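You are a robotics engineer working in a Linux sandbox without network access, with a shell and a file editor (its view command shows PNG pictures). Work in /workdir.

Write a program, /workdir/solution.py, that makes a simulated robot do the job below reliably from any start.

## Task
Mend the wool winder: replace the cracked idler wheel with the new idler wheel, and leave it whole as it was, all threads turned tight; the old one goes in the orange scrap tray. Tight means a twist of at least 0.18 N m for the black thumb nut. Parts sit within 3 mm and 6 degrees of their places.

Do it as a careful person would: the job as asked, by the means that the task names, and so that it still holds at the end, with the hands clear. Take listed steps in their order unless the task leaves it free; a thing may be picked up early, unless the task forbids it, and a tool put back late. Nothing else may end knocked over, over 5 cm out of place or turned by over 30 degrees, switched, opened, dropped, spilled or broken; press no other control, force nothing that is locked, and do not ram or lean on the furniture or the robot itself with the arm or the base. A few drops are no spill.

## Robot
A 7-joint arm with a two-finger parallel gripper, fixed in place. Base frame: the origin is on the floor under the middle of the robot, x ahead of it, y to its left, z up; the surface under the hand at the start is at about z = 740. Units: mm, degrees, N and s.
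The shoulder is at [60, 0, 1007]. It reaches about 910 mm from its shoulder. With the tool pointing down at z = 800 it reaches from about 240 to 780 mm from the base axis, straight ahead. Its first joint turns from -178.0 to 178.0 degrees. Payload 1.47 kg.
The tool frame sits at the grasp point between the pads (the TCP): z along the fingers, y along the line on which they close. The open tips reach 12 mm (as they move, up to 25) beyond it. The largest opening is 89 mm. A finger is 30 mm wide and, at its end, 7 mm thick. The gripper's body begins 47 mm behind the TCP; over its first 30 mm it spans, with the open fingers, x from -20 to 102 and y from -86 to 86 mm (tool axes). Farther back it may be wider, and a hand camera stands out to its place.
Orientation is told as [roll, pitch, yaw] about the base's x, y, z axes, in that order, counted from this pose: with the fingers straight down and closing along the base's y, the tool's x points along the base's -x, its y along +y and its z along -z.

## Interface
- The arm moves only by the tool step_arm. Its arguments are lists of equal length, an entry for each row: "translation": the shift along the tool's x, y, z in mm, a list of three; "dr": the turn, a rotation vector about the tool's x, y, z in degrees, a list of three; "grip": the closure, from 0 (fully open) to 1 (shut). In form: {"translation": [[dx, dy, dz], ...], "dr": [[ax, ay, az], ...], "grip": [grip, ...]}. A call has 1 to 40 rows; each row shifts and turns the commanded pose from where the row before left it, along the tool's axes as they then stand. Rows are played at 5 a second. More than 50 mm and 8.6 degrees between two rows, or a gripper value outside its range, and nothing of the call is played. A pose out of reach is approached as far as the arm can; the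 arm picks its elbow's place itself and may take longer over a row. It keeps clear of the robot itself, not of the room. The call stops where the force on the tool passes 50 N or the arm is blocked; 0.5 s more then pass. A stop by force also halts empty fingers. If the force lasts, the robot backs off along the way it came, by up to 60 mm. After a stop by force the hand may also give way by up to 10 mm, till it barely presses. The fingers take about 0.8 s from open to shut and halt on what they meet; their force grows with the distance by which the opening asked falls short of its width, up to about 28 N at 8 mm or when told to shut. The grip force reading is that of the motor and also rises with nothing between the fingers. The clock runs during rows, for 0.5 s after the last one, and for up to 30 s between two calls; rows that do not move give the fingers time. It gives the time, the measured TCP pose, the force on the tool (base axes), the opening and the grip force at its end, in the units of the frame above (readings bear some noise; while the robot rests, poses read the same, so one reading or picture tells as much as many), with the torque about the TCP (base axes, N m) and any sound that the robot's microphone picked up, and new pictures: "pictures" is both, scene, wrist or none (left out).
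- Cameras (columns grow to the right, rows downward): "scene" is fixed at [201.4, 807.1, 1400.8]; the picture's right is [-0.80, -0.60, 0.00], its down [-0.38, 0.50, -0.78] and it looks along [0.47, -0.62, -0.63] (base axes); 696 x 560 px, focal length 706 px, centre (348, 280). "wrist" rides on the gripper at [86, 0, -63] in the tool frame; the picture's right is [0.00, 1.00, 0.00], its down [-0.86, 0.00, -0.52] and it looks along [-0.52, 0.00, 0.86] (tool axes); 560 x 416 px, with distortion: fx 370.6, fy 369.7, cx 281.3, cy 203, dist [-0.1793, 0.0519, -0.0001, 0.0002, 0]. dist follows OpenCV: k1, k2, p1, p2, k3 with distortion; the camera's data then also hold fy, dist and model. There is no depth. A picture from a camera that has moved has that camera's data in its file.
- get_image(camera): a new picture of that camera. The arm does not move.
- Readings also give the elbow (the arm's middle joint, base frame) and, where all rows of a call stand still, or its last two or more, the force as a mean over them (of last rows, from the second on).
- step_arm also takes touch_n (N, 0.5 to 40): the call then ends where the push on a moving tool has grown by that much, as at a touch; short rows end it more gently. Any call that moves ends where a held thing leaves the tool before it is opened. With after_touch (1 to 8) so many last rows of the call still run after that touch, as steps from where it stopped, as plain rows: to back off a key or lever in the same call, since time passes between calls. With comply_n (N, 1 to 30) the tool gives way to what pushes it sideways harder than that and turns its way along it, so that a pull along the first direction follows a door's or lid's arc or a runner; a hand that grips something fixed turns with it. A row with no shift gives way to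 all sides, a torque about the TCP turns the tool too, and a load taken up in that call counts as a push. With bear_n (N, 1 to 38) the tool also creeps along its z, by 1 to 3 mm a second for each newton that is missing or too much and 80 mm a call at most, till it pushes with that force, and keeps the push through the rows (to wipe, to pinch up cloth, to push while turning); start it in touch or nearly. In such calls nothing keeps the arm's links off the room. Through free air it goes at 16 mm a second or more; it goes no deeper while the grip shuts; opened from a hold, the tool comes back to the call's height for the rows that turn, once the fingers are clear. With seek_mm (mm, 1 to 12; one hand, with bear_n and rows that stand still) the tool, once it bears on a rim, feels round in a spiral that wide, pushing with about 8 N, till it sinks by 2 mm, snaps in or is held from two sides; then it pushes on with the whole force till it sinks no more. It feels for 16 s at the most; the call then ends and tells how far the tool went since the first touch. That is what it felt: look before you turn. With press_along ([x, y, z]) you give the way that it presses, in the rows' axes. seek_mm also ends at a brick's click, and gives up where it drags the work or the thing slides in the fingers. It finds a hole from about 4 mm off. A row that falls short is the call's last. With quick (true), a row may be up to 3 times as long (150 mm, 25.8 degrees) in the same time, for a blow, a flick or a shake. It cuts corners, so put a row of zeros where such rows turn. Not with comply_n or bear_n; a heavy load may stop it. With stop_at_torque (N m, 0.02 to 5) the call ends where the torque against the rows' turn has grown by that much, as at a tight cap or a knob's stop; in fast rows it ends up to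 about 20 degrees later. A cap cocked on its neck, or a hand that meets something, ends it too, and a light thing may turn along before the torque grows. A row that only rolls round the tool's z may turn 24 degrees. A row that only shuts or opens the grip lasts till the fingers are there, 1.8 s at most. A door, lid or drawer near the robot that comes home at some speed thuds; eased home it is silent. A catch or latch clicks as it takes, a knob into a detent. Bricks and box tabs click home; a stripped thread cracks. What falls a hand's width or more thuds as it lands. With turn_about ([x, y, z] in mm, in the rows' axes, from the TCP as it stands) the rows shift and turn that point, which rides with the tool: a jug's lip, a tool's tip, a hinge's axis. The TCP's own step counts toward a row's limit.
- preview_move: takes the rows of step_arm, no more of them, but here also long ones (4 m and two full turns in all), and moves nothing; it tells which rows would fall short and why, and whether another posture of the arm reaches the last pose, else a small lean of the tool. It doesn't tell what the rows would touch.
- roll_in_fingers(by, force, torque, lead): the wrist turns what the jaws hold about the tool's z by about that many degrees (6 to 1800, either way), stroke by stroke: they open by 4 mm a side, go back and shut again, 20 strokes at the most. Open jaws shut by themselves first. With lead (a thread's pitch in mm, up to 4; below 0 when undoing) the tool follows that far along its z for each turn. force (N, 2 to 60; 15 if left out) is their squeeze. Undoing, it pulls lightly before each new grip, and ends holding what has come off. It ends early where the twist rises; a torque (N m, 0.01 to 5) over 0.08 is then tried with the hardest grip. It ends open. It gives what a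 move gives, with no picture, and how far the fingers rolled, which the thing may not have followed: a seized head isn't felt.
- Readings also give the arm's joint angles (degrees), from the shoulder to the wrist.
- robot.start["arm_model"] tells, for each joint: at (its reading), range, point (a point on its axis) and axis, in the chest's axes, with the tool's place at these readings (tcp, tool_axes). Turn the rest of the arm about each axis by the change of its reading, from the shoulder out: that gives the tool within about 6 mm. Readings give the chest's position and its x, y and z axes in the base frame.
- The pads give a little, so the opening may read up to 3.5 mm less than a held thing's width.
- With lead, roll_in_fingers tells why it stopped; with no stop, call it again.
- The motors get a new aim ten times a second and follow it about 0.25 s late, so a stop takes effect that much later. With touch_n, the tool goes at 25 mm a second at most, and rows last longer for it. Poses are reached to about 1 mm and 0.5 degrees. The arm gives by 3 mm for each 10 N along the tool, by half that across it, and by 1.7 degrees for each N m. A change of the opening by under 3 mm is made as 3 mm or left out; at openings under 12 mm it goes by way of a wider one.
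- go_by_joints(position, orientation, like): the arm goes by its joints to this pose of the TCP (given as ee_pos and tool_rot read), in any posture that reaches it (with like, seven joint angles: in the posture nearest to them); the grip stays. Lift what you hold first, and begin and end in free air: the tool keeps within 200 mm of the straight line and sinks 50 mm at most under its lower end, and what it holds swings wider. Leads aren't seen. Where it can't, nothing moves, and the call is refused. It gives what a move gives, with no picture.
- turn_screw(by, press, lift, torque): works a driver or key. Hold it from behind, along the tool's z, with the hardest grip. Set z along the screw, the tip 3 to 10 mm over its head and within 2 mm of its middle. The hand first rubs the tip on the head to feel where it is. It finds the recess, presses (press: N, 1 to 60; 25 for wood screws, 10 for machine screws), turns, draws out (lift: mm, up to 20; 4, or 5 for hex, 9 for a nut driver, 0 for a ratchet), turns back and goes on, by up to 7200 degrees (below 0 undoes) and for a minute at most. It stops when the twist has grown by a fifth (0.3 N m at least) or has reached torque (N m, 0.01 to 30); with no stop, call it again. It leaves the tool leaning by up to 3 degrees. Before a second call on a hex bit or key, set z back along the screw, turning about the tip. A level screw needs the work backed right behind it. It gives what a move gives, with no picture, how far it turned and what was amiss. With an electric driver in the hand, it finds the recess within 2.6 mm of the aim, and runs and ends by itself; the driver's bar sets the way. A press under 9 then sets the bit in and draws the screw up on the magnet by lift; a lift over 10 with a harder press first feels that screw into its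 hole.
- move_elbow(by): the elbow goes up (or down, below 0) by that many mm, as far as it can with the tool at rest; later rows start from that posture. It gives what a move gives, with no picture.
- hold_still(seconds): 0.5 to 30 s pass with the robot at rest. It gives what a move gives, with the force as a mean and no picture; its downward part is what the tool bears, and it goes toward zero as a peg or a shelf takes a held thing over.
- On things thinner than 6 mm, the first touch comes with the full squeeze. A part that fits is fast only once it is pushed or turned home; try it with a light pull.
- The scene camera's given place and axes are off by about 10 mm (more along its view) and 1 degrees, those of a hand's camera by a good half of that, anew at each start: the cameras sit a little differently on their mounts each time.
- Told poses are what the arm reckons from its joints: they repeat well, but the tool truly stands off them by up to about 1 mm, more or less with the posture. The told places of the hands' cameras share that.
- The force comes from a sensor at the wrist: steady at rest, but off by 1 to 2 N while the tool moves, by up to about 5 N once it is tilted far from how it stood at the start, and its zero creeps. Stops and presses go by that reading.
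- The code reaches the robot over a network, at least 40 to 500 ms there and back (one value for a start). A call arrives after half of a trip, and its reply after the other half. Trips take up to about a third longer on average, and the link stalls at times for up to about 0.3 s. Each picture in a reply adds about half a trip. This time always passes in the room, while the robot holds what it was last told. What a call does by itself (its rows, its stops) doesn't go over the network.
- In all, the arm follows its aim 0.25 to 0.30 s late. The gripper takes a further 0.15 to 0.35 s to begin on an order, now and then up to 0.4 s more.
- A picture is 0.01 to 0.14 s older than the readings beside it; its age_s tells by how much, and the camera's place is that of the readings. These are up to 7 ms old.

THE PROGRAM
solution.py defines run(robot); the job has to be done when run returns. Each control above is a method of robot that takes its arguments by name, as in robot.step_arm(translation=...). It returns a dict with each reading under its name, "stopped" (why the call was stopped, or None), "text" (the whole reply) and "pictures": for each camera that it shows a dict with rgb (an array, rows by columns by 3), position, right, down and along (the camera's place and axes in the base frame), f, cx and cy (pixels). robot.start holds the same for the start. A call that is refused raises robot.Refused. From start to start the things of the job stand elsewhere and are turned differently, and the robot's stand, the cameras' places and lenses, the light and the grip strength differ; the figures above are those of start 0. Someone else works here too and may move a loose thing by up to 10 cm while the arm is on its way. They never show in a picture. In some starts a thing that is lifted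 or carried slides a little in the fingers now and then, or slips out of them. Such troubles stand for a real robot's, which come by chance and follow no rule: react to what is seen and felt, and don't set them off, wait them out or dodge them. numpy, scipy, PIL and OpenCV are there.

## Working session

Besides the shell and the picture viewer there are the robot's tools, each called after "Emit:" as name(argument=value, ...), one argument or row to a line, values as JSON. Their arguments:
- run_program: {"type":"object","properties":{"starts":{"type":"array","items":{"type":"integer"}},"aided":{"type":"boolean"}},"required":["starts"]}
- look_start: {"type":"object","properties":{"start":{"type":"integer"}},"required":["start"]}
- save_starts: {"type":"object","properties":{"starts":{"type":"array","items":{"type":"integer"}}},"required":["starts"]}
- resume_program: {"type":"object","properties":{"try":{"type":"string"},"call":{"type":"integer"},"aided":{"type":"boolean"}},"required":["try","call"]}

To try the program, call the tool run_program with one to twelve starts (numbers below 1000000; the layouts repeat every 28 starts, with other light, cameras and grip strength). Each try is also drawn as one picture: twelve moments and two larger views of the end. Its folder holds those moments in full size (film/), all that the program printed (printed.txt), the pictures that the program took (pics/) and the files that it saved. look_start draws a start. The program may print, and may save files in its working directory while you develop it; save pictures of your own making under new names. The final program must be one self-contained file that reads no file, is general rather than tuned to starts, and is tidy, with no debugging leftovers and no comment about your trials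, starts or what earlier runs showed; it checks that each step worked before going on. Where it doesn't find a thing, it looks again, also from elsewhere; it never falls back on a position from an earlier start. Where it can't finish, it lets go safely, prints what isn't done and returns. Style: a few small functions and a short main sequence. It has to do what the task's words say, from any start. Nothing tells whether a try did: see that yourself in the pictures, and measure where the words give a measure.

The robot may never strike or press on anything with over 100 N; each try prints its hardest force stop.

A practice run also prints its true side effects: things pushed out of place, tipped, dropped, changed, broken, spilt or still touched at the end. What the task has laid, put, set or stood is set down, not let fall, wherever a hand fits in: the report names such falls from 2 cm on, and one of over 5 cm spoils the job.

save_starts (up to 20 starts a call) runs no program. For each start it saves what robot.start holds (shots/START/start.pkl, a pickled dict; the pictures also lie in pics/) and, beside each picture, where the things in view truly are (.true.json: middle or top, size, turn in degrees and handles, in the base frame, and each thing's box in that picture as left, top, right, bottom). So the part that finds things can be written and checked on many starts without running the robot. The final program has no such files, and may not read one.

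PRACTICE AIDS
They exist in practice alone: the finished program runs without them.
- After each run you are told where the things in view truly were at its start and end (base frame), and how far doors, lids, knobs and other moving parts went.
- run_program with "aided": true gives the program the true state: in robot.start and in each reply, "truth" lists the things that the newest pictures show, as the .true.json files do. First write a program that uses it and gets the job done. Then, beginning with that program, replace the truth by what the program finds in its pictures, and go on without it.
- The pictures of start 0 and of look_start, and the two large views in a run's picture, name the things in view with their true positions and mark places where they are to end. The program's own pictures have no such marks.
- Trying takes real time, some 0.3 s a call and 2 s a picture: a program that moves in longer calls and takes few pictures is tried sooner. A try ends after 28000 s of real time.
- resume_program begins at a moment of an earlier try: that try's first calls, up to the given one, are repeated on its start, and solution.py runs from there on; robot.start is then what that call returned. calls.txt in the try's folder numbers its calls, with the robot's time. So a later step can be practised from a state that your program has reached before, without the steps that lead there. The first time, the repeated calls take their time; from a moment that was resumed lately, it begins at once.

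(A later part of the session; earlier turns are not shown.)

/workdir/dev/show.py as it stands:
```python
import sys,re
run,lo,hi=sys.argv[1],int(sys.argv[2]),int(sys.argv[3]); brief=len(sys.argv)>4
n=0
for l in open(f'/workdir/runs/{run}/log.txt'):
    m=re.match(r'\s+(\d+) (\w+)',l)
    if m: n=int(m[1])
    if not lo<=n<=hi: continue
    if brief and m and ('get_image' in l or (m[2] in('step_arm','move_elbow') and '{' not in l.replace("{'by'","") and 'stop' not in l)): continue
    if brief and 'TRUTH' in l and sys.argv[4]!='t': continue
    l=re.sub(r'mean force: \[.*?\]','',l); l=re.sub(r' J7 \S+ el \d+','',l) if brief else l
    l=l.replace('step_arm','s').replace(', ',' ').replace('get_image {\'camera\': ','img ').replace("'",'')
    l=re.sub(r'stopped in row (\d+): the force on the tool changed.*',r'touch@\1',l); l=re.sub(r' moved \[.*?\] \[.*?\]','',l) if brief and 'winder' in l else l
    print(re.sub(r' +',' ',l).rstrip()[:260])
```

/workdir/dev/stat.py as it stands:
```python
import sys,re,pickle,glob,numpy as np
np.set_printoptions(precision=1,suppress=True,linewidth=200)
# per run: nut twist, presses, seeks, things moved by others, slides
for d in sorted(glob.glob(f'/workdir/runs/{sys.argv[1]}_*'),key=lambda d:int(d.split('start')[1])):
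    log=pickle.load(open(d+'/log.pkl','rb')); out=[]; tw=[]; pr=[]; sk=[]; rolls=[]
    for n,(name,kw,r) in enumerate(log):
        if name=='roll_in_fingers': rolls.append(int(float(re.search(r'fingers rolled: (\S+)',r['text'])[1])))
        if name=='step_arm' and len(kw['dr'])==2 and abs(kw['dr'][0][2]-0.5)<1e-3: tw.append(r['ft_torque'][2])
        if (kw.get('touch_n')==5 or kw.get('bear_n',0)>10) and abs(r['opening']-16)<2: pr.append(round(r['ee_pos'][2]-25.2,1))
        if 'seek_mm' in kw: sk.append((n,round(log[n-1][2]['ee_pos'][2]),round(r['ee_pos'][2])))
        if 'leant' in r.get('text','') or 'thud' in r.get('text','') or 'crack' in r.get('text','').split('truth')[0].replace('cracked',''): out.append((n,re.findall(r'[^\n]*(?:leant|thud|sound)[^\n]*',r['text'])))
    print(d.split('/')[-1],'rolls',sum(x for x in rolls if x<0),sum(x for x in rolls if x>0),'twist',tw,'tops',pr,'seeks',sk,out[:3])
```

Emit:
run_program(
  starts=[46,47,52,53,54,55,56,57,58,59,60,61],
  aided=true,
)

```text
start 46: the program ran to its end; ended at 1734 s after 316 calls; force stops 0; side effects: none; picture: runs/014_start46/film.png
truly, at the start (base frame, mm): wool winder base middle [440.0, -492.0, 791.0], turned 59.0 degrees; crank wheel middle [401.0, -556.0, 784.0], turned 59.0 degrees; cone spindle middle [465.0, -451.0, 795.0], turned 59.0 degrees; new idler wheel middle [256.0, -659.0, 751.0], turned 40.0 degrees; wheel guard middle [440.0, -492.0, 782.0], turned 59.0 degrees; blue winding cone middle [465.0, -451.0, 850.0], turned 59.0 degrees; black thumb nut middle [440.0, -492.0, 793.0], turned 59.0 degrees; cracked idler wheel middle [440.0, -492.0, 770.0], turned 59.0 degrees; orange scrap tray inside top [659.0, -263.0, 744.0], turned 69.0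 degrees; winder leaflet middle [284.0, -307.0, 873.0], turned 45.0 degrees; orange scrap tray middle [659.0, -263.0, 755.0], turned 69.0 degrees
truly, at the end (base frame, mm): wool winder base middle [440.0, -489.0, 791.0], turned 59.0 degrees; crank wheel middle [402.0, -553.0, 784.0], turned 59.0 degrees; cone spindle middle [466.0, -447.0, 795.0], turned 59.0 degrees; new idler wheel middle [441.0, -489.0, 770.0], turned 99.0 degrees; wheel guard middle [441.0, -489.0, 782.0], turned 8.0 degrees; blue winding cone middle [466.0, -448.0, 850.0], turned 59.0 degrees; black thumb nut middle [440.0, -489.0, 793.0], turned -13.0 degrees; cracked idler wheel middle [658.0, -263.0, 751.0], turned 159.0 degrees; orange scrap tray inside top [659.0, -263.0, 744.0], turned 69.0 degrees; winder leaflet middle [284.0, -307.0, 873.0], turned 45.0 degrees; orange scrap tray middle [659.0, -263.0, 755.0], turned 69.0 degrees; white spares dish middle [256.0, -659.0, 744.0], turned 40.0 degrees
#187 black thumb nut: it holds only 0.16 N m
#237 black thumb nut: it holds only 0.15 N m
#317 real 2530.6551954746246 cpu 24.076445848

start 47: the program ran to its end; ended at 953 s after 351 calls; force stops 0; side effects: none; picture: runs/014_start47/film.png
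truly, at the start (base frame, mm): wool winder base middle [573.0, 328.0, 791.0], turned 120.0 degrees; crank wheel middle [610.0, 264.0, 784.0], turned 120.0 degrees; cone spindle middle [549.0, 370.0, 795.0], turned 120.0 degrees; new idler wheel middle [856.0, 240.0, 751.0], turned 117.0 degrees; wheel guard middle [573.0, 328.0, 782.0], turned 120.0 degrees; blue winding cone middle [549.0, 370.0, 850.0], turned 120.0 degrees; black thumb nut middle [573.0, 328.0, 793.0], turned 120.0 degrees; cracked idler wheel middle [573.0, 328.0, 770.0], turned 120.0 degrees; orange scrap tray inside top [415.0, 514.0, 744.0], turned 134.0 degrees; winder leaflet middle [427.0, 173.0, 873.0], turned 136.0 degrees
truly, at the end (base frame, mm): wool winder base middle [573.0, 328.0, 791.0], turned 120.0 degrees; crank wheel middle [611.0, 264.0, 784.0], turned 120.0 degrees; cone spindle middle [549.0, 370.0, 795.0], turned 120.0 degrees; new idler wheel middle [574.0, 328.0, 770.0], turned 42.0 degrees; wheel guard middle [273.0, 491.0, 744.0], turned 152.0 degrees; blue winding cone middle [738.0, 191.0, 784.0], turned 105.0 degrees; black thumb nut middle [544.0, 505.0, 746.0], turned -46.0 degrees; cracked idler wheel middle [415.0, 514.0, 751.0], turned -137.0 degrees; orange scrap tray inside top [415.0, 514.0, 744.0], turned 134.0 degrees; winder leaflet middle [427.0, 173.0, 873.0], turned 136.0 degrees; orange scrap tray middle [415.0, 514.0, 755.0], turned 134.0 degrees; white spares dish middle [858.0, 244.0, 744.0], turned 117.0 degrees
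#146 new idler wheel: stopped in row 2: the held thing left the tool; the commanded pose is now the measured one
#176 new idler wheel: stopped in row 3: the held thing left the tool; the commanded pose is now the measured one
#206 new idler wheel: stopped in row 2: the held thing left the tool; the commanded pose is now the measured one
#236 new idler wheel: its top stands 2.7 mm off its height
#277 new idler wheel: its top stands 2.7 mm off its height
#318 new idler wheel: stopped in row 2: the held thing left the tool; the commanded pose is now the measured one
#348 new idler wheel: stopped in row 2: the held thing left the tool; the commanded pose is now the measured one
#352 Not done: put on the new idler wheel
#352 Not done: put on the wheel guard
#352 Not done: put on the black thumb nut
#352 Not done: put on the blue winding cone
#352 real 1276.4944076538086 cpu 54.781086172

start 52: the program ran to its end; ended at 841 s after 221 calls; force stops 0; side effects: none; picture: runs/014_start52/film.png
truly, at the start (base frame, mm): wool winder base middle [643.0, 194.0, 791.0], turned -69.0 degrees; crank wheel middle [616.0, 264.0, 784.0], turned -69.0 degrees; cone spindle middle [660.0, 149.0, 795.0], turned -69.0 degrees; new idler wheel middle [603.0, 469.0, 751.0], turned -69.0 degrees; wheel guard middle [643.0, 194.0, 782.0], turned -69.0 degrees; blue winding cone middle [660.0, 149.0, 850.0], turned -69.0 degrees; black thumb nut middle [643.0, 194.0, 793.0], turned -69.0 degrees; cracked idler wheel middle [643.0, 194.0, 770.0], turned -69.0 degrees; orange scrap tray inside top [642.0, -56.0, 744.0], turned -99.0 degrees; white spares dish middle [603.0, 469.0, 744.0], turned -69.0 degrees
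truly, at the end (base frame, mm): wool winder base middle [643.0, 194.0, 791.0], turned -69.0 degrees; crank wheel middle [616.0, 264.0, 784.0], turned -69.0 degrees; cone spindle middle [660.0, 149.0, 795.0], turned -69.0 degrees; new idler wheel middle [642.0, 194.0, 770.0], turned -33.0 degrees; wheel guard middle [644.0, 194.0, 782.0], turned -68.0 degrees; blue winding cone middle [661.0, 149.0, 850.0], turned -54.0 degrees; black thumb nut middle [643.0, 194.0, 793.0], turned -76.0 degrees; cracked idler wheel middle [642.0, -57.0, 751.0], turned 171.0 degrees; orange scrap tray inside top [642.0, -56.0, 744.0], turned -99.0 degrees; winder leaflet middle [883.0, 136.0, 873.0], turned -89.0 degrees; orange scrap tray middle [642.0, -56.0, 755.0], turned -99.0 degrees
#222 real 1071.8752818107605 cpu 22.218031782

start 53: the program ran to its end; ended at 1193 s after 265 calls; force stops 0; side effects: none; picture: runs/014_start53/film.png
truly, at the start (base frame, mm): wool winder base middle [646.0, 263.0, 791.0], turned -106.0 degrees; crank wheel middle [666.0, 335.0, 784.0], turned -106.0 degrees; cone spindle middle [633.0, 216.0, 795.0], turned -106.0 degrees; new idler wheel middle [561.0, 517.0, 751.0], turned -96.0 degrees; wheel guard middle [646.0, 263.0, 782.0], turned -106.0 degrees; blue winding cone middle [633.0, 216.0, 850.0], turned -106.0 degrees; black thumb nut middle [646.0, 263.0, 793.0], turned -106.0 degrees; cracked idler wheel middle [646.0, 263.0, 770.0], turned -106.0 degrees; orange scrap tray inside top [624.0, -5.0, 744.0], turned -100.0 degrees; orange scrap tray middle [624.0, -5.0, 755.0], turned -100.0 degrees
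truly, at the end (base frame, mm): wool winder base middle [645.0, 263.0, 791.0], turned -106.0 degrees; crank wheel middle [665.0, 335.0, 784.0], turned -106.0 degrees; cone spindle middle [633.0, 216.0, 795.0], turned -106.0 degrees; new idler wheel middle [645.0, 263.0, 770.0], turned -66.0 degrees; wheel guard middle [646.0, 262.0, 782.0], turned -106.0 degrees; blue winding cone middle [633.0, 217.0, 850.0], turned -87.0 degrees; black thumb nut middle [645.0, 263.0, 793.0], turned -105.0 degrees; cracked idler wheel middle [623.0, -5.0, 751.0], turned 170.0 degrees; orange scrap tray inside top [624.0, -5.0, 744.0], turned -100.0 degrees; winder leaflet middle [869.0, 190.0, 873.0], turned -89.0 degrees; orange scrap tray middle [624.0, -5.0, 755.0], turned -100.0 degrees; white spares dish middle [561.0, 517.0, 744.0], turned -96.0 degrees
#192 black thumb nut: it holds only 0.04 N m
#266 real 1669.369064092636 cpu 23.100611754

start 54: the program ran to its end; ended at 768 s after 217 calls; force stops 0; side effects: none; picture: runs/014_start54/film.png
truly, at the start (base frame, mm): wool winder base middle [669.0, 280.0, 791.0], turned -73.0 degrees; crank wheel middle [647.0, 351.0, 784.0], turned -73.0 degrees; cone spindle middle [683.0, 233.0, 795.0], turned -73.0 degrees; new idler wheel middle [624.0, 549.0, 751.0], turned -78.0 degrees; wheel guard middle [669.0, 280.0, 782.0], turned -73.0 degrees; blue winding cone middle [683.0, 233.0, 850.0], turned -73.0 degrees; black thumb nut middle [669.0, 280.0, 793.0], turned -73.0 degrees; cracked idler wheel middle [669.0, 280.0, 770.0], turned -73.0 degrees; orange scrap tray inside top [605.0, 29.0, 744.0], turned -80.0 degrees
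truly, at the end (base frame, mm): wool winder base middle [669.0, 279.0, 791.0], turned -73.0 degrees; crank wheel middle [647.0, 351.0, 784.0], turned -73.0 degrees; cone spindle middle [683.0, 233.0, 795.0], turned -73.0 degrees; new idler wheel middle [668.0, 280.0, 770.0], turned -32.0 degrees; wheel guard middle [668.0, 280.0, 782.0], turned -73.0 degrees; blue winding cone middle [683.0, 233.0, 850.0], turned -73.0 degrees; black thumb nut middle [669.0, 279.0, 793.0], turned -70.0 degrees; cracked idler wheel middle [606.0, 29.0, 751.0], turned -170.0 degrees; orange scrap tray inside top [605.0, 28.0, 744.0], turned -80.0 degrees; winder leaflet middle [887.0, 335.0, 873.0], turned -90.0 degrees; orange scrap tray middle [605.0, 28.0, 755.0], turned -80.0 degrees
#218 real 1026.32559466362 cpu 21.985321408

start 55: the program ran to its end; ended at 803 s after 219 calls; force stops 0; side effects: none; picture: runs/014_start55/film.png
truly, at the start (base frame, mm): wool winder base middle [656.0, 326.0, 791.0], turned -95.0 degrees; crank wheel middle [662.0, 400.0, 784.0], turned -95.0 degrees; cone spindle middle [652.0, 277.0, 795.0], turned -95.0 degrees; new idler wheel middle [635.0, 644.0, 751.0], turned -83.0 degrees; wheel guard middle [656.0, 326.0, 782.0], turned -95.0 degrees; blue winding cone middle [652.0, 277.0, 850.0], turned -95.0 degrees; black thumb nut middle [656.0, 326.0, 793.0], turned -95.0 degrees; cracked idler wheel middle [656.0, 326.0, 770.0], turned -95.0 degrees; orange scrap tray inside top [612.0, 71.0, 744.0], turned -97.0 degrees
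truly, at the end (base frame, mm): wool winder base middle [656.0, 325.0, 791.0], turned -95.0 degrees; crank wheel middle [662.0, 400.0, 784.0], turned -95.0 degrees; cone spindle middle [652.0, 277.0, 795.0], turned -98.0 degrees; new idler wheel middle [656.0, 326.0, 770.0], turned -63.0 degrees; wheel guard middle [657.0, 325.0, 782.0], turned -95.0 degrees; blue winding cone middle [653.0, 276.0, 850.0], turned -80.0 degrees; black thumb nut middle [656.0, 325.0, 793.0], turned -102.0 degrees; cracked idler wheel middle [610.0, 71.0, 751.0], turned 173.0 degrees; orange scrap tray inside top [613.0, 71.0, 744.0], turned -97.0 degrees; winder leaflet middle [856.0, 385.0, 873.0], turned -89.0 degrees; orange scrap tray middle [613.0, 71.0, 755.0], turned -97.0 degrees
#220 real 1057.3403170108795 cpu 21.102685328

start 56: the program ran to its end; ended at 948 s after 316 calls; force stops 0; side effects: none; picture: runs/014_start56/film.png
truly, at the start (base frame, mm): wool winder base middle [675.0, 313.0, 791.0], turned -97.0 degrees; crank wheel middle [684.0, 387.0, 784.0], turned -97.0 degrees; cone spindle middle [670.0, 265.0, 795.0], turned -97.0 degrees; new idler wheel middle [632.0, 583.0, 751.0], turned -91.0 degrees; wheel guard middle [675.0, 313.0, 782.0], turned -97.0 degrees; blue winding cone middle [670.0, 265.0, 850.0], turned -97.0 degrees; black thumb nut middle [675.0, 313.0, 793.0], turned -97.0 degrees; cracked idler wheel middle [675.0, 313.0, 770.0], turned -97.0 degrees; orange scrap tray inside top [642.0, 62.0, 744.0], turned -99.0 degrees; orange scrap tray middle [642.0, 62.0, 755.0], turned -99.0 degrees
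truly, at the end (base frame, mm): wool winder base middle [676.0, 313.0, 791.0], turned -97.0 degrees; crank wheel middle [685.0, 387.0, 784.0], turned -97.0 degrees; cone spindle middle [670.0, 265.0, 795.0], turned -97.0 degrees; new idler wheel middle [675.0, 312.0, 770.0], turned -49.0 degrees; wheel guard middle [541.0, 177.0, 744.0], turned -124.0 degrees; blue winding cone middle [480.0, 374.0, 784.0], turned -90.0 degrees; black thumb nut middle [570.0, 387.0, 746.0], turned -90.0 degrees; cracked idler wheel middle [643.0, 61.0, 751.0], turned 172.0 degrees; orange scrap tray inside top [642.0, 62.0, 744.0], turned -99.0 degrees; winder leaflet middle [868.0, 374.0, 873.0], turned -88.0 degrees; orange scrap tray middle [642.0, 62.0, 755.0], turned -99.0 degrees; white spares dish middle [632.0, 583.0, 744.0], turned -91.0 degrees
#134 new idler wheel: stopped in row 3: the held thing left the tool; the commanded pose is now the measured one
#164 new idler wheel: stopped in row 2: the held thing left the tool; the commanded pose is now the measured one
#194 new idler wheel: stopped in row 2: the held thing left the tool; the commanded pose is now the measured one
#224 new idler wheel: stopped in row 2: the held thing left the tool; the commanded pose is now the measured one
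#253 new idler wheel: stopped in row 2: the held thing left the tool; the commanded pose is now the measured one
#283 new idler wheel: stopped in row 3: the held thing left the tool; the commanded pose is now the measured one
#313 new idler wheel: stopped in row 3: the held thing left the tool; the commanded pose is now the measured one
#317 Not done: put on the new idler wheel
#317 Not done: put on the wheel guard
#317 Not done: put on the black thumb nut
#317 Not done: put on the blue winding cone
#317 real 1180.9464712142944 cpu 23.824355508

start 57: the program ran to its end; ended at 814 s after 228 calls; force stops 0; side effects: none; picture: runs/014_start57/film.png
truly, at the start (base frame, mm): wool winder base middle [650.0, 232.0, 791.0], turned -92.0 degrees; crank wheel middle [652.0, 307.0, 784.0], turned -92.0 degrees; cone spindle middle [649.0, 184.0, 795.0], turned -92.0 degrees; new idler wheel middle [583.0, 470.0, 751.0], turned -59.0 degrees; wheel guard middle [650.0, 232.0, 782.0], turned -92.0 degrees; blue winding cone middle [649.0, 184.0, 850.0], turned -92.0 degrees; black thumb nut middle [650.0, 232.0, 793.0], turned -92.0 degrees; cracked idler wheel middle [650.0, 232.0, 770.0], turned -92.0 degrees; orange scrap tray inside top [620.0, -39.0, 744.0], turned -113.0 degrees
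truly, at the end (base frame, mm): wool winder base middle [650.0, 232.0, 791.0], turned -92.0 degrees; crank wheel middle [652.0, 307.0, 784.0], turned -92.0 degrees; cone spindle middle [649.0, 184.0, 795.0], turned -92.0 degrees; new idler wheel middle [650.0, 232.0, 770.0], turned 44.0 degrees; wheel guard middle [649.0, 232.0, 782.0], turned -92.0 degrees; blue winding cone middle [649.0, 184.0, 850.0], turned -92.0 degrees; black thumb nut middle [650.0, 232.0, 793.0], turned 15.0 degrees; cracked idler wheel middle [620.0, -40.0, 751.0], turned 158.0 degrees; orange scrap tray inside top [620.0, -39.0, 744.0], turned -113.0 degrees; winder leaflet middle [845.0, 359.0, 873.0], turned -89.0 degrees; orange scrap tray middle [620.0, -39.0, 755.0], turned -113.0 degrees; white spares dish middle [583.0, 469.0, 744.0], turned -59.0 degrees
#153 black thumb nut: it has slipped out of the fingers
#229 real 1048.0677766799927 cpu 24.090318688

start 58: the program ran to its end; ended at 802 s after 225 calls; force stops 0; side effects: none; picture: runs/014_start58/film.png
truly, at the start (base frame, mm): wool winder base middle [676.0, 344.0, 791.0], turned -91.0 degrees; crank wheel middle [678.0, 418.0, 784.0], turned -91.0 degrees; cone spindle middle [675.0, 295.0, 795.0], turned -91.0 degrees; new idler wheel middle [613.0, 639.0, 751.0], turned -66.0 degrees; wheel guard middle [676.0, 344.0, 782.0], turned -91.0 degrees; blue winding cone middle [675.0, 295.0, 850.0], turned -91.0 degrees; black thumb nut middle [676.0, 344.0, 793.0], turned -91.0 degrees; cracked idler wheel middle [676.0, 344.0, 770.0], turned -91.0 degrees; orange scrap tray inside top [659.0, 86.0, 744.0], turned -96.0 degrees; orange scrap tray middle [659.0, 86.0, 755.0], turned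 -96.0 degrees
truly, at the end (base frame, mm): wool winder base middle [675.0, 343.0, 791.0], turned -91.0 degrees; crank wheel middle [677.0, 418.0, 784.0], turned -91.0 degrees; cone spindle middle [675.0, 295.0, 795.0], turned -91.0 degrees; new idler wheel middle [675.0, 343.0, 770.0], turned -40.0 degrees; wheel guard middle [676.0, 342.0, 782.0], turned -96.0 degrees; blue winding cone middle [675.0, 295.0, 850.0], turned -91.0 degrees; black thumb nut middle [675.0, 343.0, 793.0], turned -110.0 degrees; cracked idler wheel middle [660.0, 86.0, 751.0], turned 174.0 degrees; orange scrap tray inside top [659.0, 86.0, 744.0], turned -96.0 degrees; winder leaflet middle [881.0, 283.0, 873.0], turned -83.0 degrees; orange scrap tray middle [659.0, 86.0, 755.0], turned -96.0 degrees
#226 real 1109.431728363037 cpu 23.038895409

start 59: the program ran to its end; ended at 767 s after 205 calls; force stops 0; side effects: none; picture: runs/014_start59/film.png
truly, at the start (base frame, mm): wool winder base middle [628.0, -5.0, 791.0], turned -75.0 degrees; crank wheel middle [608.0, 67.0, 784.0], turned -75.0 degrees; cone spindle middle [641.0, -51.0, 795.0], turned -75.0 degrees; new idler wheel middle [585.0, 258.0, 751.0], turned -118.0 degrees; wheel guard middle [628.0, -5.0, 782.0], turned -75.0 degrees; blue winding cone middle [641.0, -51.0, 850.0], turned -75.0 degrees; black thumb nut middle [628.0, -5.0, 793.0], turned -75.0 degrees; cracked idler wheel middle [628.0, -5.0, 770.0], turned -75.0 degrees; orange scrap tray inside top [646.0, -238.0, 744.0], turned -84.0 degrees; orange scrap tray middle [646.0, -238.0, 755.0], turned -84.0 degrees
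truly, at the end (base frame, mm): wool winder base middle [626.0, -5.0, 791.0], turned -75.0 degrees; crank wheel middle [607.0, 67.0, 784.0], turned -75.0 degrees; cone spindle middle [639.0, -52.0, 795.0], turned -75.0 degrees; new idler wheel middle [626.0, -5.0, 770.0], turned -117.0 degrees; wheel guard middle [627.0, -5.0, 782.0], turned -75.0 degrees; blue winding cone middle [640.0, -52.0, 850.0], turned -60.0 degrees; black thumb nut middle [626.0, -5.0, 793.0], turned -81.0 degrees; cracked idler wheel middle [647.0, -239.0, 751.0], turned -174.0 degrees; orange scrap tray inside top [646.0, -239.0, 744.0], turned -84.0 degrees; winder leaflet middle [874.0, 34.0, 873.0], turned -90.0 degrees; orange scrap tray middle [646.0, -239.0, 755.0], turned -84.0 degrees
#206 real 1100.1008105278015 cpu 20.968330197

start 60: the program ran to its end; ended at 784 s after 222 calls; force stops 0; side effects: none; picture: runs/014_start60/film.png
truly, at the start (base frame, mm): wool winder base middle [690.0, 312.0, 791.0], turned -71.0 degrees; crank wheel middle [666.0, 383.0, 784.0], turned -71.0 degrees; cone spindle middle [706.0, 266.0, 795.0], turned -71.0 degrees; new idler wheel middle [632.0, 562.0, 751.0], turned -73.0 degrees; wheel guard middle [690.0, 312.0, 782.0], turned -71.0 degrees; blue winding cone middle [706.0, 266.0, 850.0], turned -71.0 degrees; black thumb nut middle [690.0, 312.0, 793.0], turned -71.0 degrees; cracked idler wheel middle [690.0, 312.0, 770.0], turned -71.0 degrees; orange scrap tray inside top [674.0, 61.0, 744.0], turned -115.0 degrees; orange scrap tray middle [674.0, 61.0, 755.0], turned -115.0 degrees
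truly, at the end (base frame, mm): wool winder base middle [690.0, 312.0, 791.0], turned -71.0 degrees; crank wheel middle [666.0, 383.0, 784.0], turned -71.0 degrees; cone spindle middle [706.0, 266.0, 795.0], turned -73.0 degrees; new idler wheel middle [690.0, 313.0, 770.0], turned -24.0 degrees; wheel guard middle [689.0, 312.0, 782.0], turned -68.0 degrees; blue winding cone middle [706.0, 266.0, 850.0], turned -73.0 degrees; black thumb nut middle [690.0, 312.0, 793.0], turned -76.0 degrees; cracked idler wheel middle [675.0, 62.0, 751.0], turned -24.0 degrees; orange scrap tray inside top [674.0, 61.0, 744.0], turned -115.0 degrees; winder leaflet middle [916.0, 303.0, 873.0], turned -95.0 degrees; orange scrap tray middle [674.0, 61.0, 755.0], turned -115.0 degrees; white spares dish middle [632.0, 562.0, 744.0], turned -73.0 degrees
#223 real 1063.5695197582245 cpu 21.137854344

start 61: the program ran to its end; ended at 1402 s after 272 calls; force stops 0; side effects: none; picture: runs/014_start61/film.png
truly, at the start (base frame, mm): wool winder base middle [679.0, 292.0, 791.0], turned -97.0 degrees; crank wheel middle [688.0, 366.0, 784.0], turned -97.0 degrees; cone spindle middle [674.0, 244.0, 795.0], turned -97.0 degrees; new idler wheel middle [617.0, 525.0, 751.0], turned -94.0 degrees; wheel guard middle [679.0, 292.0, 782.0], turned -97.0 degrees; blue winding cone middle [674.0, 244.0, 850.0], turned -97.0 degrees; black thumb nut middle [679.0, 292.0, 793.0], turned -97.0 degrees; cracked idler wheel middle [679.0, 292.0, 770.0], turned -97.0 degrees; orange scrap tray inside top [605.0, -2.0, 744.0], turned -105.0 degrees; white spares dish middle [617.0, 525.0, 744.0], turned -94.0 degrees
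truly, at the end (base frame, mm): wool winder base middle [679.0, 292.0, 791.0], turned -96.0 degrees; crank wheel middle [687.0, 366.0, 784.0], turned -96.0 degrees; cone spindle middle [673.0, 244.0, 795.0], turned -96.0 degrees; wheel guard middle [678.0, 291.0, 782.0], turned -90.0 degrees; blue winding cone middle [674.0, 243.0, 850.0], turned -96.0 degrees; black thumb nut middle [679.0, 292.0, 793.0], turned -32.0 degrees; cracked idler wheel middle [604.0, -3.0, 751.0], turned 165.0 degrees; orange scrap tray inside top [605.0, -2.0, 744.0], turned -105.0 degrees; winder leaflet middle [886.0, 328.0, 873.0], turned -91.0 degrees; orange scrap tray middle [605.0, -2.0, 755.0], turned -105.0 degrees; white spares dish middle [616.0, 526.0, 744.0], turned -94.0 degrees
#194 black thumb nut: it holds only 0.02 N m
#273 real 2046.666847705841 cpu 23.914824539
```

```bash
cd /workdir; python3 dev/show.py 014_start56 118 136 | grep -v "search\|fit \|img\|SPOT" | cut -c1-260; echo; python3 dev/show.py 014_start47 222 237 | grep -v "search\|fit \|img" | cut -c1-240
```

```text
 TRUTH moved new idler wheel [682.0 357.0 847.0] -> [676.0 313.0 825.0] tilt 0
 119 s 3 {touch_n: 8} t 469.3 p [677.1 312.7 842.6] r [0.2 -0.1 -96.6] F [0.1 0.5 -1.0] Tz 0.0 o 51.5 J7 -50.6 el 1134
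 TRUTH moved new idler wheel [676.0 313.0 825.0] -> [676.0 313.0 785.0] tilt 0
 120 s 40 {touch_n: 4} t 476.3 p [677.1 312.0 802.6] r [0.1 -0.2 -96.6] F [-1.0 -0.1 -0.9] Tz 0.0 o 51.5 J7 -50.3 el 1123 touch@30
 TRUTH moved new idler wheel [676.0 313.0 785.0] -> [675.0 312.0 770.0] tilt 0
 121 s 3 {bear_n: 7 seek_mm: 3} t 480.1 p [675.8 311.6 787.8] r [0.1 0.0 -96.6] F [0.1 0.5 -0.1] Tz 0.0 o 51.5 J7 -50.2 el 1120 ;the tool went since the first touch: [-1.4 -0.8 -15.0];stopped in row 3: it sank and bears again or is held from two sides; the com
 122 s 1 t 481.7 p [675.7 311.6 787.7] r [0.1 0.1 -96.6] F [-0.3 0.2 -0.5] Tz 0.0 o 65.6 J7 -50.2 el 1120
 123 s 2 t 483.2 p [675.7 311.6 787.8] r [0.1 0.1 -96.6] F [-0.2 0.2 -0.6] Tz 0.0 o 65.6 J7 -50.2 el 1120
 124 s 3 t 484.8 p [675.6 311.1 809.8] r [0.1 0.1 -96.6] F [-0.2 0.5 -0.6] Tz 0.0 o 65.6 J7 -50.4 el 1128
 125 s 5 t 486.8 p [681.9 356.6 864.7] r [1.8 0.9 -96.6] F [-0.3 0.4 -0.7] Tz 0.0 o 65.6 J7 -49.0 el 1101
 127 s 1 t 490.1 p [681.9 356.6 864.8] r [1.8 0.9 -96.6] F [-0.2 0.3 -0.8] Tz 0.0 o 16.0 J7 -49.0 el 1102
 128 s 2 t 491.5 p [681.9 356.6 864.8] r [1.8 0.9 -96.6] F [-0.3 0.1 -0.7] Tz 0.0 o 16.0 J7 -49.0 el 1102
 129 s 5 {touch_n: 8} t 495.7 p [677.6 312.6 820.3] r [0.0 0.0 -96.1] F [-0.1 0.6 -0.8] Tz 0.0 o 16.0 J7 -51.1 el 1127
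 130 s 19 {touch_n: 5} t 499.8 p [678.3 312.1 804.0] r [-0.1 0.0 -96.1] F [-0.5 0.0 -0.4] Tz 0.01 o 16.0 J7 -51.1 el 1122 touch@16
 131 s 10 {bear_n: 15} t 502.8 p [678.7 312.1 804.0] r [0.1 0.1 -96.1] F [-6.2 -4.1 14.7] Tz 0.05 o 16.8 J7 -51.1 el 1121
 132 s 10 {bear_n: 30} t 505.8 p [679.3 311.9 804.0] r [-0.1 0.2 -96.1] F [-14.0 -8.6 30.5] Tz 0.07 o 17.9 J7 -51.3 el 1118
 133 s 3 t 507.1 p [678.2 312.9 816.1] r [0.1 0.1 -96.1] F [-0.4 0.3 -0.2] Tz 0.0 o 16.0 J7 -51.1 el 1126 stopped in row 3: the held thing left the tool; the commanded pose is now the measured one
PRINT new idler wheel: stopped in row 3: the held thing left the tool; the commanded pose is now the measured one
 134 s 1 t 508.8 p [677.9 313.0 815.8] r [-0.1 0.0 -96.1] F [-0.3 0.2 -0.7] Tz -0.01 o 30.1 J7 -51.1 el 1125
 135 s 2 t 510.2 p [677.9 313.0 815.8] r [-0.1 0.0 -96.1] F [-0.4 0.2 -0.7] Tz 0.0 o 30.1 J7 -51.1 el 1125
 136 s 12 t 513.6 p [678.0 312.9 871.3] r [-0.1 0.0 -96.1] F [-0.1 0.1 -0.8] Tz -0.01 o 30.1 J7 -51.8 el 1137

 222 s 40 {touch_n: 4} t 685.7 p [574.6 329.2 803.3] r [0.0 -0.2 120.1] F [-1.1 -0.6 0.0] Tz 0.01 o 50.8 J7 87.7 el 1205 touch@30
 TRUTH moved new idler wheel [574.0 328.0 785.0] -> [573.0 328.0 770.0] tilt 0
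 223 s 3 {bear_n: 7 seek_mm: 3} t 689.2 p [573.7 328.9 788.3] r [0.3 -0.2 120.1] F [-0.6 0.2 0.8] Tz 0.01 o 50.8 J7 87.6 el 1200 ;the tool went since the first touch: [-1.1 -0.5 -15.2];stopped in row 3: it sank and bears again or is held fr
 224 s 1 t 690.4 p [573.7 328.8 788.2] r [0.3 -0.2 120.1] F [-0.8 -0.3 0.2] Tz 0.01 o 66.0 J7 87.6 el 1200
 225 s 2 t 691.4 p [573.7 328.9 788.3] r [0.3 -0.2 120.1] F [-0.8 -0.2 0.3] Tz 0.01 o 66.0 J7 87.6 el 1200
 226 s 3 t 692.7 p [573.6 328.6 809.3] r [0.3 -0.2 120.1] F [-0.8 -0.3 0.0] Tz 0.0 o 66.0 J7 87.8 el 1208
 227 s 5 t 694.3 p [597.3 289.7 864.6] r [-0.2 -0.1 120.1] F [-0.7 -0.3 0.1] Tz 0.01 o 66.0 J7 83.9 el 1225
 SPOT wool winder True like 0.71 err [2.1 1.1 0.1] z 0.0 tilt 0.0/0
 229 s 1 t 696.0 p [597.3 289.8 864.7] r [-0.2 -0.1 120.1] F [-0.5 -0.2 0.2] Tz 0.01 o 16.3 J7 84.0 el 1225
 230 s 2 t 697.1 p [597.3 289.8 864.7] r [-0.2 -0.1 120.1] F [-0.8 -0.3 0.2] Tz 0.02 o 16.3 J7 84.0 el 1225
 231 s 5 {touch_n: 8} t 701.0 p [575.4 329.7 820.7] r [-0.2 -0.1 120.1] F [-0.6 -0.5 0.2] Tz 0.01 o 16.3 J7 88.0 el 1211
 232 s 19 {touch_n: 5} t 704.4 p [575.3 329.1 805.1] r [-0.2 -0.1 120.1] F [-0.9 -0.5 1.1] Tz 0.01 o 16.3 J7 87.9 el 1206 touch@14
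 233 s 10 {bear_n: 15} t 707.0 p [577.1 330.3 804.9] r [-0.4 0.1 120.0] F [-5.5 -2.9 14.8] Tz 0.0 o 15.1 J7 88.1 el 1205
 234 s 10 {bear_n: 30} t 709.6 p [577.6 330.6 804.9] r [-0.4 0.1 120.0] F [-11.8 -6.7 31.0] Tz -0.01 o 16.3 J7 88.1 el 1204
 235 s 3 t 710.9 p [574.9 329.4 819.5] r [-0.3 0.0 120.1] F [-0.3 -0.3 0.3] Tz 0.02 o 13.9 J7 88.2 el 1212
PRINT new idler wheel: its top stands 2.7 mm off its height
 236 s 1 t 712.1 p [574.9 329.4 819.6] r [-0.3 0.0 120.1] F [-0.4 -0.3 0.5] Tz 0.02 o 28.1 J7 88.2 el 1212
 237 s 2 t 713.2 p [574.9 329.4 819.6] r [-0.3 0.0 120.1] F [-0.5 -0.3 0.3] Tz 0.02 o 28.1 J7 88.2 el 1212
```

```bash
cd /workdir && python3 dev/stat.py 014 | cut -c1-420; python3 dev/trouble.py 014 | grep -v "SLIDE new idler wheel \[ \?-\?[01]\. \+-\?[01]\. \+-\?[01]\.\]" | cut -c1-150 | head -50
```

```text
014_start46 rolls -6980 6436 twist [0.21, 0.2, 0.21, 0.21, 0.18, 0.17, 0.14, 0.18, 0.15, 0.17, 0.21, 0.22, 0.22, 0.22, 0.19, 0.19, 0.2, 0.16, 0.15, 0.15, 0.24, 0.3] tops [778.4, 787.9, 787.7, 787.8, 800.8, 800.8, 896.6, 896.6, 896.3] seeks [(164, 826, 820), (214, 823, 818)] []
014_start47 rolls -2440 0 twist [] tops [779.9, 779.8, 779.8, 779.9, 779.7, 779.5, 779.8, 779.6, 779.6, 779.9, 779.7, 779.7, 779.7, 779.5, 779.7, 779.8, 779.7, 779.7, 779.7, 779.6, 779.5] seeks [(133, 804, 789), (163, 803, 788), (193, 802, 788), (223, 803, 788), (264, 803, 788), (305, 803, 788), (335, 803, 788)] []
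014_start52 rolls -2160 2161 twist [0.2, 0.3] tops [777.3, 786.7, 799.7, 895.2] seeks [(122, 802, 788)] []
014_start53 rolls -4320 4322 twist [0.0, 0.01, 0.03, 0.01, 0.01, 0.03, 0.01, 0.01, 0.01, 0.03, 0.25] tops [777.3, 786.5, 799.7, 894.9] seeks [(121, 803, 789)] []
014_start54 rolls -2160 2116 twist [0.28] tops [777.2, 786.5, 799.7, 894.9] seeks [] []
014_start55 rolls -2160 2161 twist [0.2] tops [777.1, 786.7, 799.5, 895.1] seeks [(205, 875, 867)] []
014_start56 rolls -2160 0 twist [] tops [778.8, 778.8, 778.8, 778.7, 778.7, 779.0, 779.0, 778.7, 778.8, 778.7, 778.7, 778.7, 779.0, 778.8, 778.8, 778.8, 778.7, 778.7] seeks [(121, 803, 788), (151, 802, 789), (181, 803, 788), (211, 804, 788), (270, 803, 789), (300, 803, 788)] []
014_start57 rolls -2160 2112 twist [0.27] tops [776.1, 785.7, 798.5, 894.1] seeks [(107, 803, 788)] []
014_start58 rolls -2160 2161 twist [-0.02, 0.16, 0.19, 0.16, 0.2, 0.22] tops [777.4, 786.9, 800.0, 895.4] seeks [(121, 791, 791), (211, 871, 868)] []
014_start59 rolls -2160 2161 twist [0.19, 0.31] tops [777.3, 786.6, 799.9, 895.2] seeks [(105, 803, 788), (154, 824, 819)] []
014_start60 rolls -2160 2161 twist [0.25] tops [777.1, 786.6, 799.7, 895.3] seeks [(122, 803, 789), (147, 821, 801), (208, 871, 868)] []
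014_start61 rolls -5313 4322 twist [0.21, 0.23, 0.23, 0.19, 0.21, 0.21, 0.22, 0.19, 0.13, 0.04, 0.3] tops [776.3, 785.4, 798.5, 894.1] seeks [(121, 802, 788), (222, 822, 822)] []
014_start46
014_start47
014_start52
014_start53
   #30 SLIDE blue winding cone [ -1.   1. -26.] tilt 6 z 788.0
   #32 DROP blue winding cone [512. 279. 788.] by [-1. -2. -4.] tilt 0 hand 44 away
014_start54
014_start55
014_start56
   #72 MOVED blue winding cone [540. 297. 784.] by [-60.  77.   0.] tilt 0 hand 174 away
014_start57
   #152 DROP black thumb nut [545. 292. 761.] by [  8. -10. -15.] tilt 0 hand 84 away
014_start58
   #80 SLIDE cracked idler wheel [-0.  0. -6.] tilt 0 z 856.0
   #119 SLIDE new idler wheel [ 0.  0. -2.] tilt 0 z 822.0
   #142 SLIDE wheel guard [-1.  0. -1.] tilt 4 z 844.0
   #144 SLIDE wheel guard [ 0.  0. -0.] tilt 0 z 821.0
   #166 SLIDE black thumb nut [ 1. -1.  0.] tilt 5 z 847.0
   #168 SLIDE black thumb nut [0. 0. 0.] tilt 0 z 824.0
   #207 SLIDE blue winding cone [ 0.  0. -0.] tilt 6 z 885.0
   #209 SLIDE blue winding cone [-1.  0.  0.] tilt 0 z 892.0
014_start59
014_start60
014_start61
   #132 MOVED black thumb nut [563. 231. 746.] by [-52.  11.   0.] tilt 0 hand 115 away
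```

```bash
cd /workdir && ls && wc -l src/*.py && cat src/f_job.py
```

```text
__pycache__
dev
pics
runs
shots
solution.py
src
start0
tmp
   63 src/a_geometry.py
  132 src/b_things.py
  203 src/c_vision.py
  155 src/d_arm.py
  244 src/e_bench.py
  251 src/f_job.py
 1048 total
# ------------------------------------------------------------------ handling parts

PLAY = 18.0           # by how much the fingers open wider than a part
NUT_RISE = 6.0        # height of the nut over its seat where its thread begins
TIGHT = 0.18          # N m


def over(part, tool):
    """The tool pose from which the fingers go down round a part."""
    return tool @ pose((0, 0, part.tips - part.height - 10))


def free_grasp(bench, part):
    """The tool's pose for taking a part where it is, and the hold that it gives."""
    if bench.seated(part):
        return bench.seat(part) @ grasp(part), grasp(part)
    holds = [grasp(part, tilt) for tilt in (0, 20, 30, 40, 48)]
    return bench.freest(bench.places[part], holds, part.width + PLAY, ignore=(part,))[1:]


def close_on(bench, part, tool):
    """Grips a part, after a last look at it; tells whether it was there."""
    arm, place = bench.arm, bench.places[part]
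    arm.open_to(part.width + PLAY)
    bench.travel(over(part, tool), touch_n=8)
    seen, fitting = fit([look(bench)], part, place, (5, 5, 0, 0, 0, 0), 4)
    if fitting < 0.2 or norm((seen - place)[:3, 3]) > 5 or arm.slide(tool, step=4, touch_n=5):
        return False
    arm.open_to(0)
    return abs(arm.opening + 0.5 - part.width) < 3


def pick(bench, part):
    """Takes a part from wherever it is and lifts it clear."""
    arm = bench.arm
    arm.open_to(min(arm.opening, part.width + PLAY))
    if part not in bench.places:
        find(bench, part)
    if not bench.seated(part):
        locate(bench, part, lambda: free_grasp(bench, part)[0] @ pose((0, 0, -65)))
    on_post = bench.seated(part)
    if on_post:
        locate_winder(bench)
    tool, hold = free_grasp(bench, part)
    gripped = close_on(bench, part, tool)
    del bench.places[part]
    if not gripped:
        raise Mishap("it was not between the fingers")
    if on_post and part is NUT:
        unscrew(arm)
    bench.held, bench.hold = part, hold
    lift = TABLE + part.post + 15 + hold[2, 3] - arm.aim[2, 3] if on_post else 15
    bench.check(arm.slide(raised(arm.aim, lift), step=5))


def let_go(bench):
    arm, part = bench.arm, bench.held
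    place = arm.tool @ inv(bench.hold)
    bench.places[part], bench.held = pose(place[:3, 3]), None
    arm.open_to(part.width + PLAY - 4)
    bench.check(arm.slide(over(part, arm.aim)))


def set_down(bench, tool):
    """Lowers the held part until it stands, about at this tool pose, and lets go."""
    arm, part = bench.arm, bench.held
    bench.travel(raised(tool, 25))
    touched = arm.slide(raised(tool, -8), step=1.5, touch_n=2.5)
    bench.check(None)
    sag = arm.tool[2, 3] - tool[2, 3]
    if not touched or sag > part.height - part.tips + 3:
        raise Mishap("it does not come to stand where it should")
    bench.hold = raised(bench.hold, sag)
    let_go(bench)


def park(bench):
    """Sets the held part down on the table, near the winder and with room for taking it again."""
    part, spots = bench.held, bench.table
    room = bench.gaps(spots + 4 * UP) - part.radius
    way = norm(spots - bench.places[WINDER][:3, 3], axis=1) + norm(spots - bench.arm.tool[:3, 3], axis=1)
    efforts = np.where(room > 10, way / 10 + 2 * np.maximum(35 - room, 0), np.inf)
    best, least = None, np.inf
    for index in np.argsort(efforts)[:150]:
        if efforts[index] >= least:
            break
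        with suppress(Mishap):
            options = [bench.freest(pose(spots[index]), [hold], part.width + PLAY) for hold in (bench.hold, grasp(part))]
            cost = efforts[index] + sum(option[0] for option in options)
            if cost < least:
                best, least = options[0][1], cost
    if best is None:
        raise Mishap("there is no free spot for it")
    try:
        set_down(bench, best)
    except Mishap:
        bench.table = spots[norm((spots - best[:3, 3])[:, :2], axis=1) > 40]
        raise


def insert(bench, rise=0):
    """Lowers the held part on its post, to this height over its seat or as far as it readily goes."""
    arm, part = bench.arm, bench.held
    locate_winder(bench)
    goal, depth = raised(bench.seat(part) @ bench.hold, rise), part.post - part.seat[2] - rise
    bench.travel(raised(goal, depth + 20), touch_n=8)
    for _ in range(3):
        arm.slide(raised(arm.aim, goal[2, 3] - 4 - arm.aim[2, 3]), step=1.5, touch_n=4)
        bench.check(None)
        if arm.tool[2, 3] - goal[2, 3] > 2:
            arm.follow([arm.aim] * 3, bear_n=7, seek_mm=3)
        if arm.tool[2, 3] - goal[2, 3] < depth - 3:
            return
    raise Mishap("it does not go on its post")


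def press_home(bench, part):
    """Presses on a part with the fingertips, which tells whether it sits as low as it should."""
    arm = bench.arm
    bench.places[part] = bench.seat(part)
    locate_winder(bench)
    arm.open_to(16)
    tool = raised(bench.seat(part), part.height + tip_reach(16)) @ FINGERS_DOWN
    bench.travel(raised(tool, 18), touch_n=8)
    arm.slide(raised(tool, -8), step=1.5, touch_n=5)
    for force in (15, 30):
        if 1.5 < arm.tool[2, 3] - tool[2, 3] < 16:
            arm.follow([arm.aim] * 10, bear_n=force)
    proud = arm.tool[2, 3] - tool[2, 3]
    bench.check(arm.slide(raised(arm.aim, 35)))
    if abs(proud) > 2.4:
        del bench.places[part]
        raise Mishap(f"its top stands {proud:.1f} mm off its height")


def unscrew(arm):
    for _ in range(6):
        stop = arm.note(arm.robot.roll_in_fingers(by=-720, lead=-1, force=40))
        if stop and "come off" in stop:
            return arm.open_to(0)
    raise Mishap("it does not come off its thread")


def tighten(bench):
    """Runs the nut down its thread, and feels the twist that it then holds."""
    arm, start = bench.arm, raised(bench.seat(NUT) @ bench.hold, NUT_RISE)
    bench.places[NUT], bench.held = bench.seat(NUT), None
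    arm.open_to(NUT.width + 10)
    bench.check(arm.slide(raised(arm.aim, start[2, 3] - arm.aim[2, 3]), step=2))
    for _ in range(5):
        if arm.note(arm.robot.roll_in_fingers(by=720, lead=1, force=25, torque=0.25)):
            break
    arm.open_to(0)
    slack, twist = arm.reading["ft_torque"][2], 0
    for _ in range(10):
        if twist < TIGHT + 0.05:
            arm.slide(arm.aim @ pose(turn=(0, 0, 0.5)))
            twist = abs(arm.reading["ft_torque"][2] - slack)
    arm.open_to(NUT.width + 14)
    bench.check(arm.slide(over(NUT, arm.aim)))
    if twist < TIGHT + 0.02:
        raise Mishap(f"it holds only {twist:.2f} N m")


# ------------------------------------------------------------------ the job

def take_off(bench, part):
    if bench.seated(part) or part not in bench.places:
        pick(bench, part)
        park(bench)


def scrap(bench, part):
    """Lays a part in the tray."""
    def in_tray():
        return bench.freest(raised(bench.places[TRAY], 4), [bench.hold], part.width + PLAY)[1]

    pick(bench, part)
    locate(bench, TRAY, lambda: raised(in_tray(), 70))
    set_down(bench, in_tray())
    viewpoint = raised(bench.arm.aim, 70)
    locate(bench, TRAY, lambda: viewpoint)
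    spot(bench, [look(bench)], part, bench.places[TRAY][:3, 3], 150)
    if TRAY.blocks[0].beside(apply(inv(bench.places[TRAY]), bench.places[part][:3, 3])) > -part.radius:
        raise Mishap("it does not lie in the tray")


def put_on(bench, part):
    """Fits a part to the winder. One that could only be taken at a slant is first laid down and taken anew."""
    for _ in range(3):
        pick(bench, part)
        if bench.hold[2, 2] < -0.99:
            break
        park(bench)
    else:
        raise Mishap("it can only be taken at a slant")
    if part is NUT:
        insert(bench, NUT_RISE)
        tighten(bench)
    else:
        insert(bench)
        let_go(bench)
    press_home(bench, part)


def recover(bench):
    """Frees the hand after a mishap; what it still holds is parked."""
    arm = bench.arm
    if not bench.held:
        arm.open_to(arm.opening + 14)
    bench.check(arm.slide(raised(arm.aim, np.clip(940 - arm.aim[2, 3], 0, 55)), step=5))
    if bench.held:
        park(bench)


def withdraw(bench):
    """Sets down what is still held, and lifts the hand clear."""
    arm = bench.arm
    with suppress(Mishap, arm.robot.Refused):
        recover(bench)
    with suppress(Mishap, arm.robot.Refused):
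        if bench.held:
            arm.slide(raised(arm.aim, TABLE - arm.aim[2, 3]), step=2, touch_n=3)
            let_go(bench)
        arm.follow(route(arm.place(), np.r_[arm.place()[:2], CRUISE, 0, 0, arm.place()[5]], CRUISE, 0))


def attempt(bench, step, thing):
    """Tries a step several times; tells whether it has worked."""
    for tries in range(7):
        try:
            if tries:
                recover(bench)
            step(bench, thing)
            return True
        except (Mishap, bench.arm.robot.Refused) as mishap:
            print(f"{thing.name}: {mishap}")
    return False


STEPS = [(survey, WINDER), (take_off, CONE), (take_off, NUT), (take_off, GUARD), (scrap, OLD_WHEEL),
         (put_on, NEW_WHEEL), (put_on, GUARD), (put_on, NUT), (put_on, CONE)]


def run(robot):
    bench, to_do = Bench(Arm(robot)), list(STEPS)
    while to_do and attempt(bench, *to_do[0]):
        to_do.pop(0)
    withdraw(bench)
    for step, thing in to_do:
        print(f"Not done: {step.__name__.replace('_', ' ')} the {thing.name}")
```

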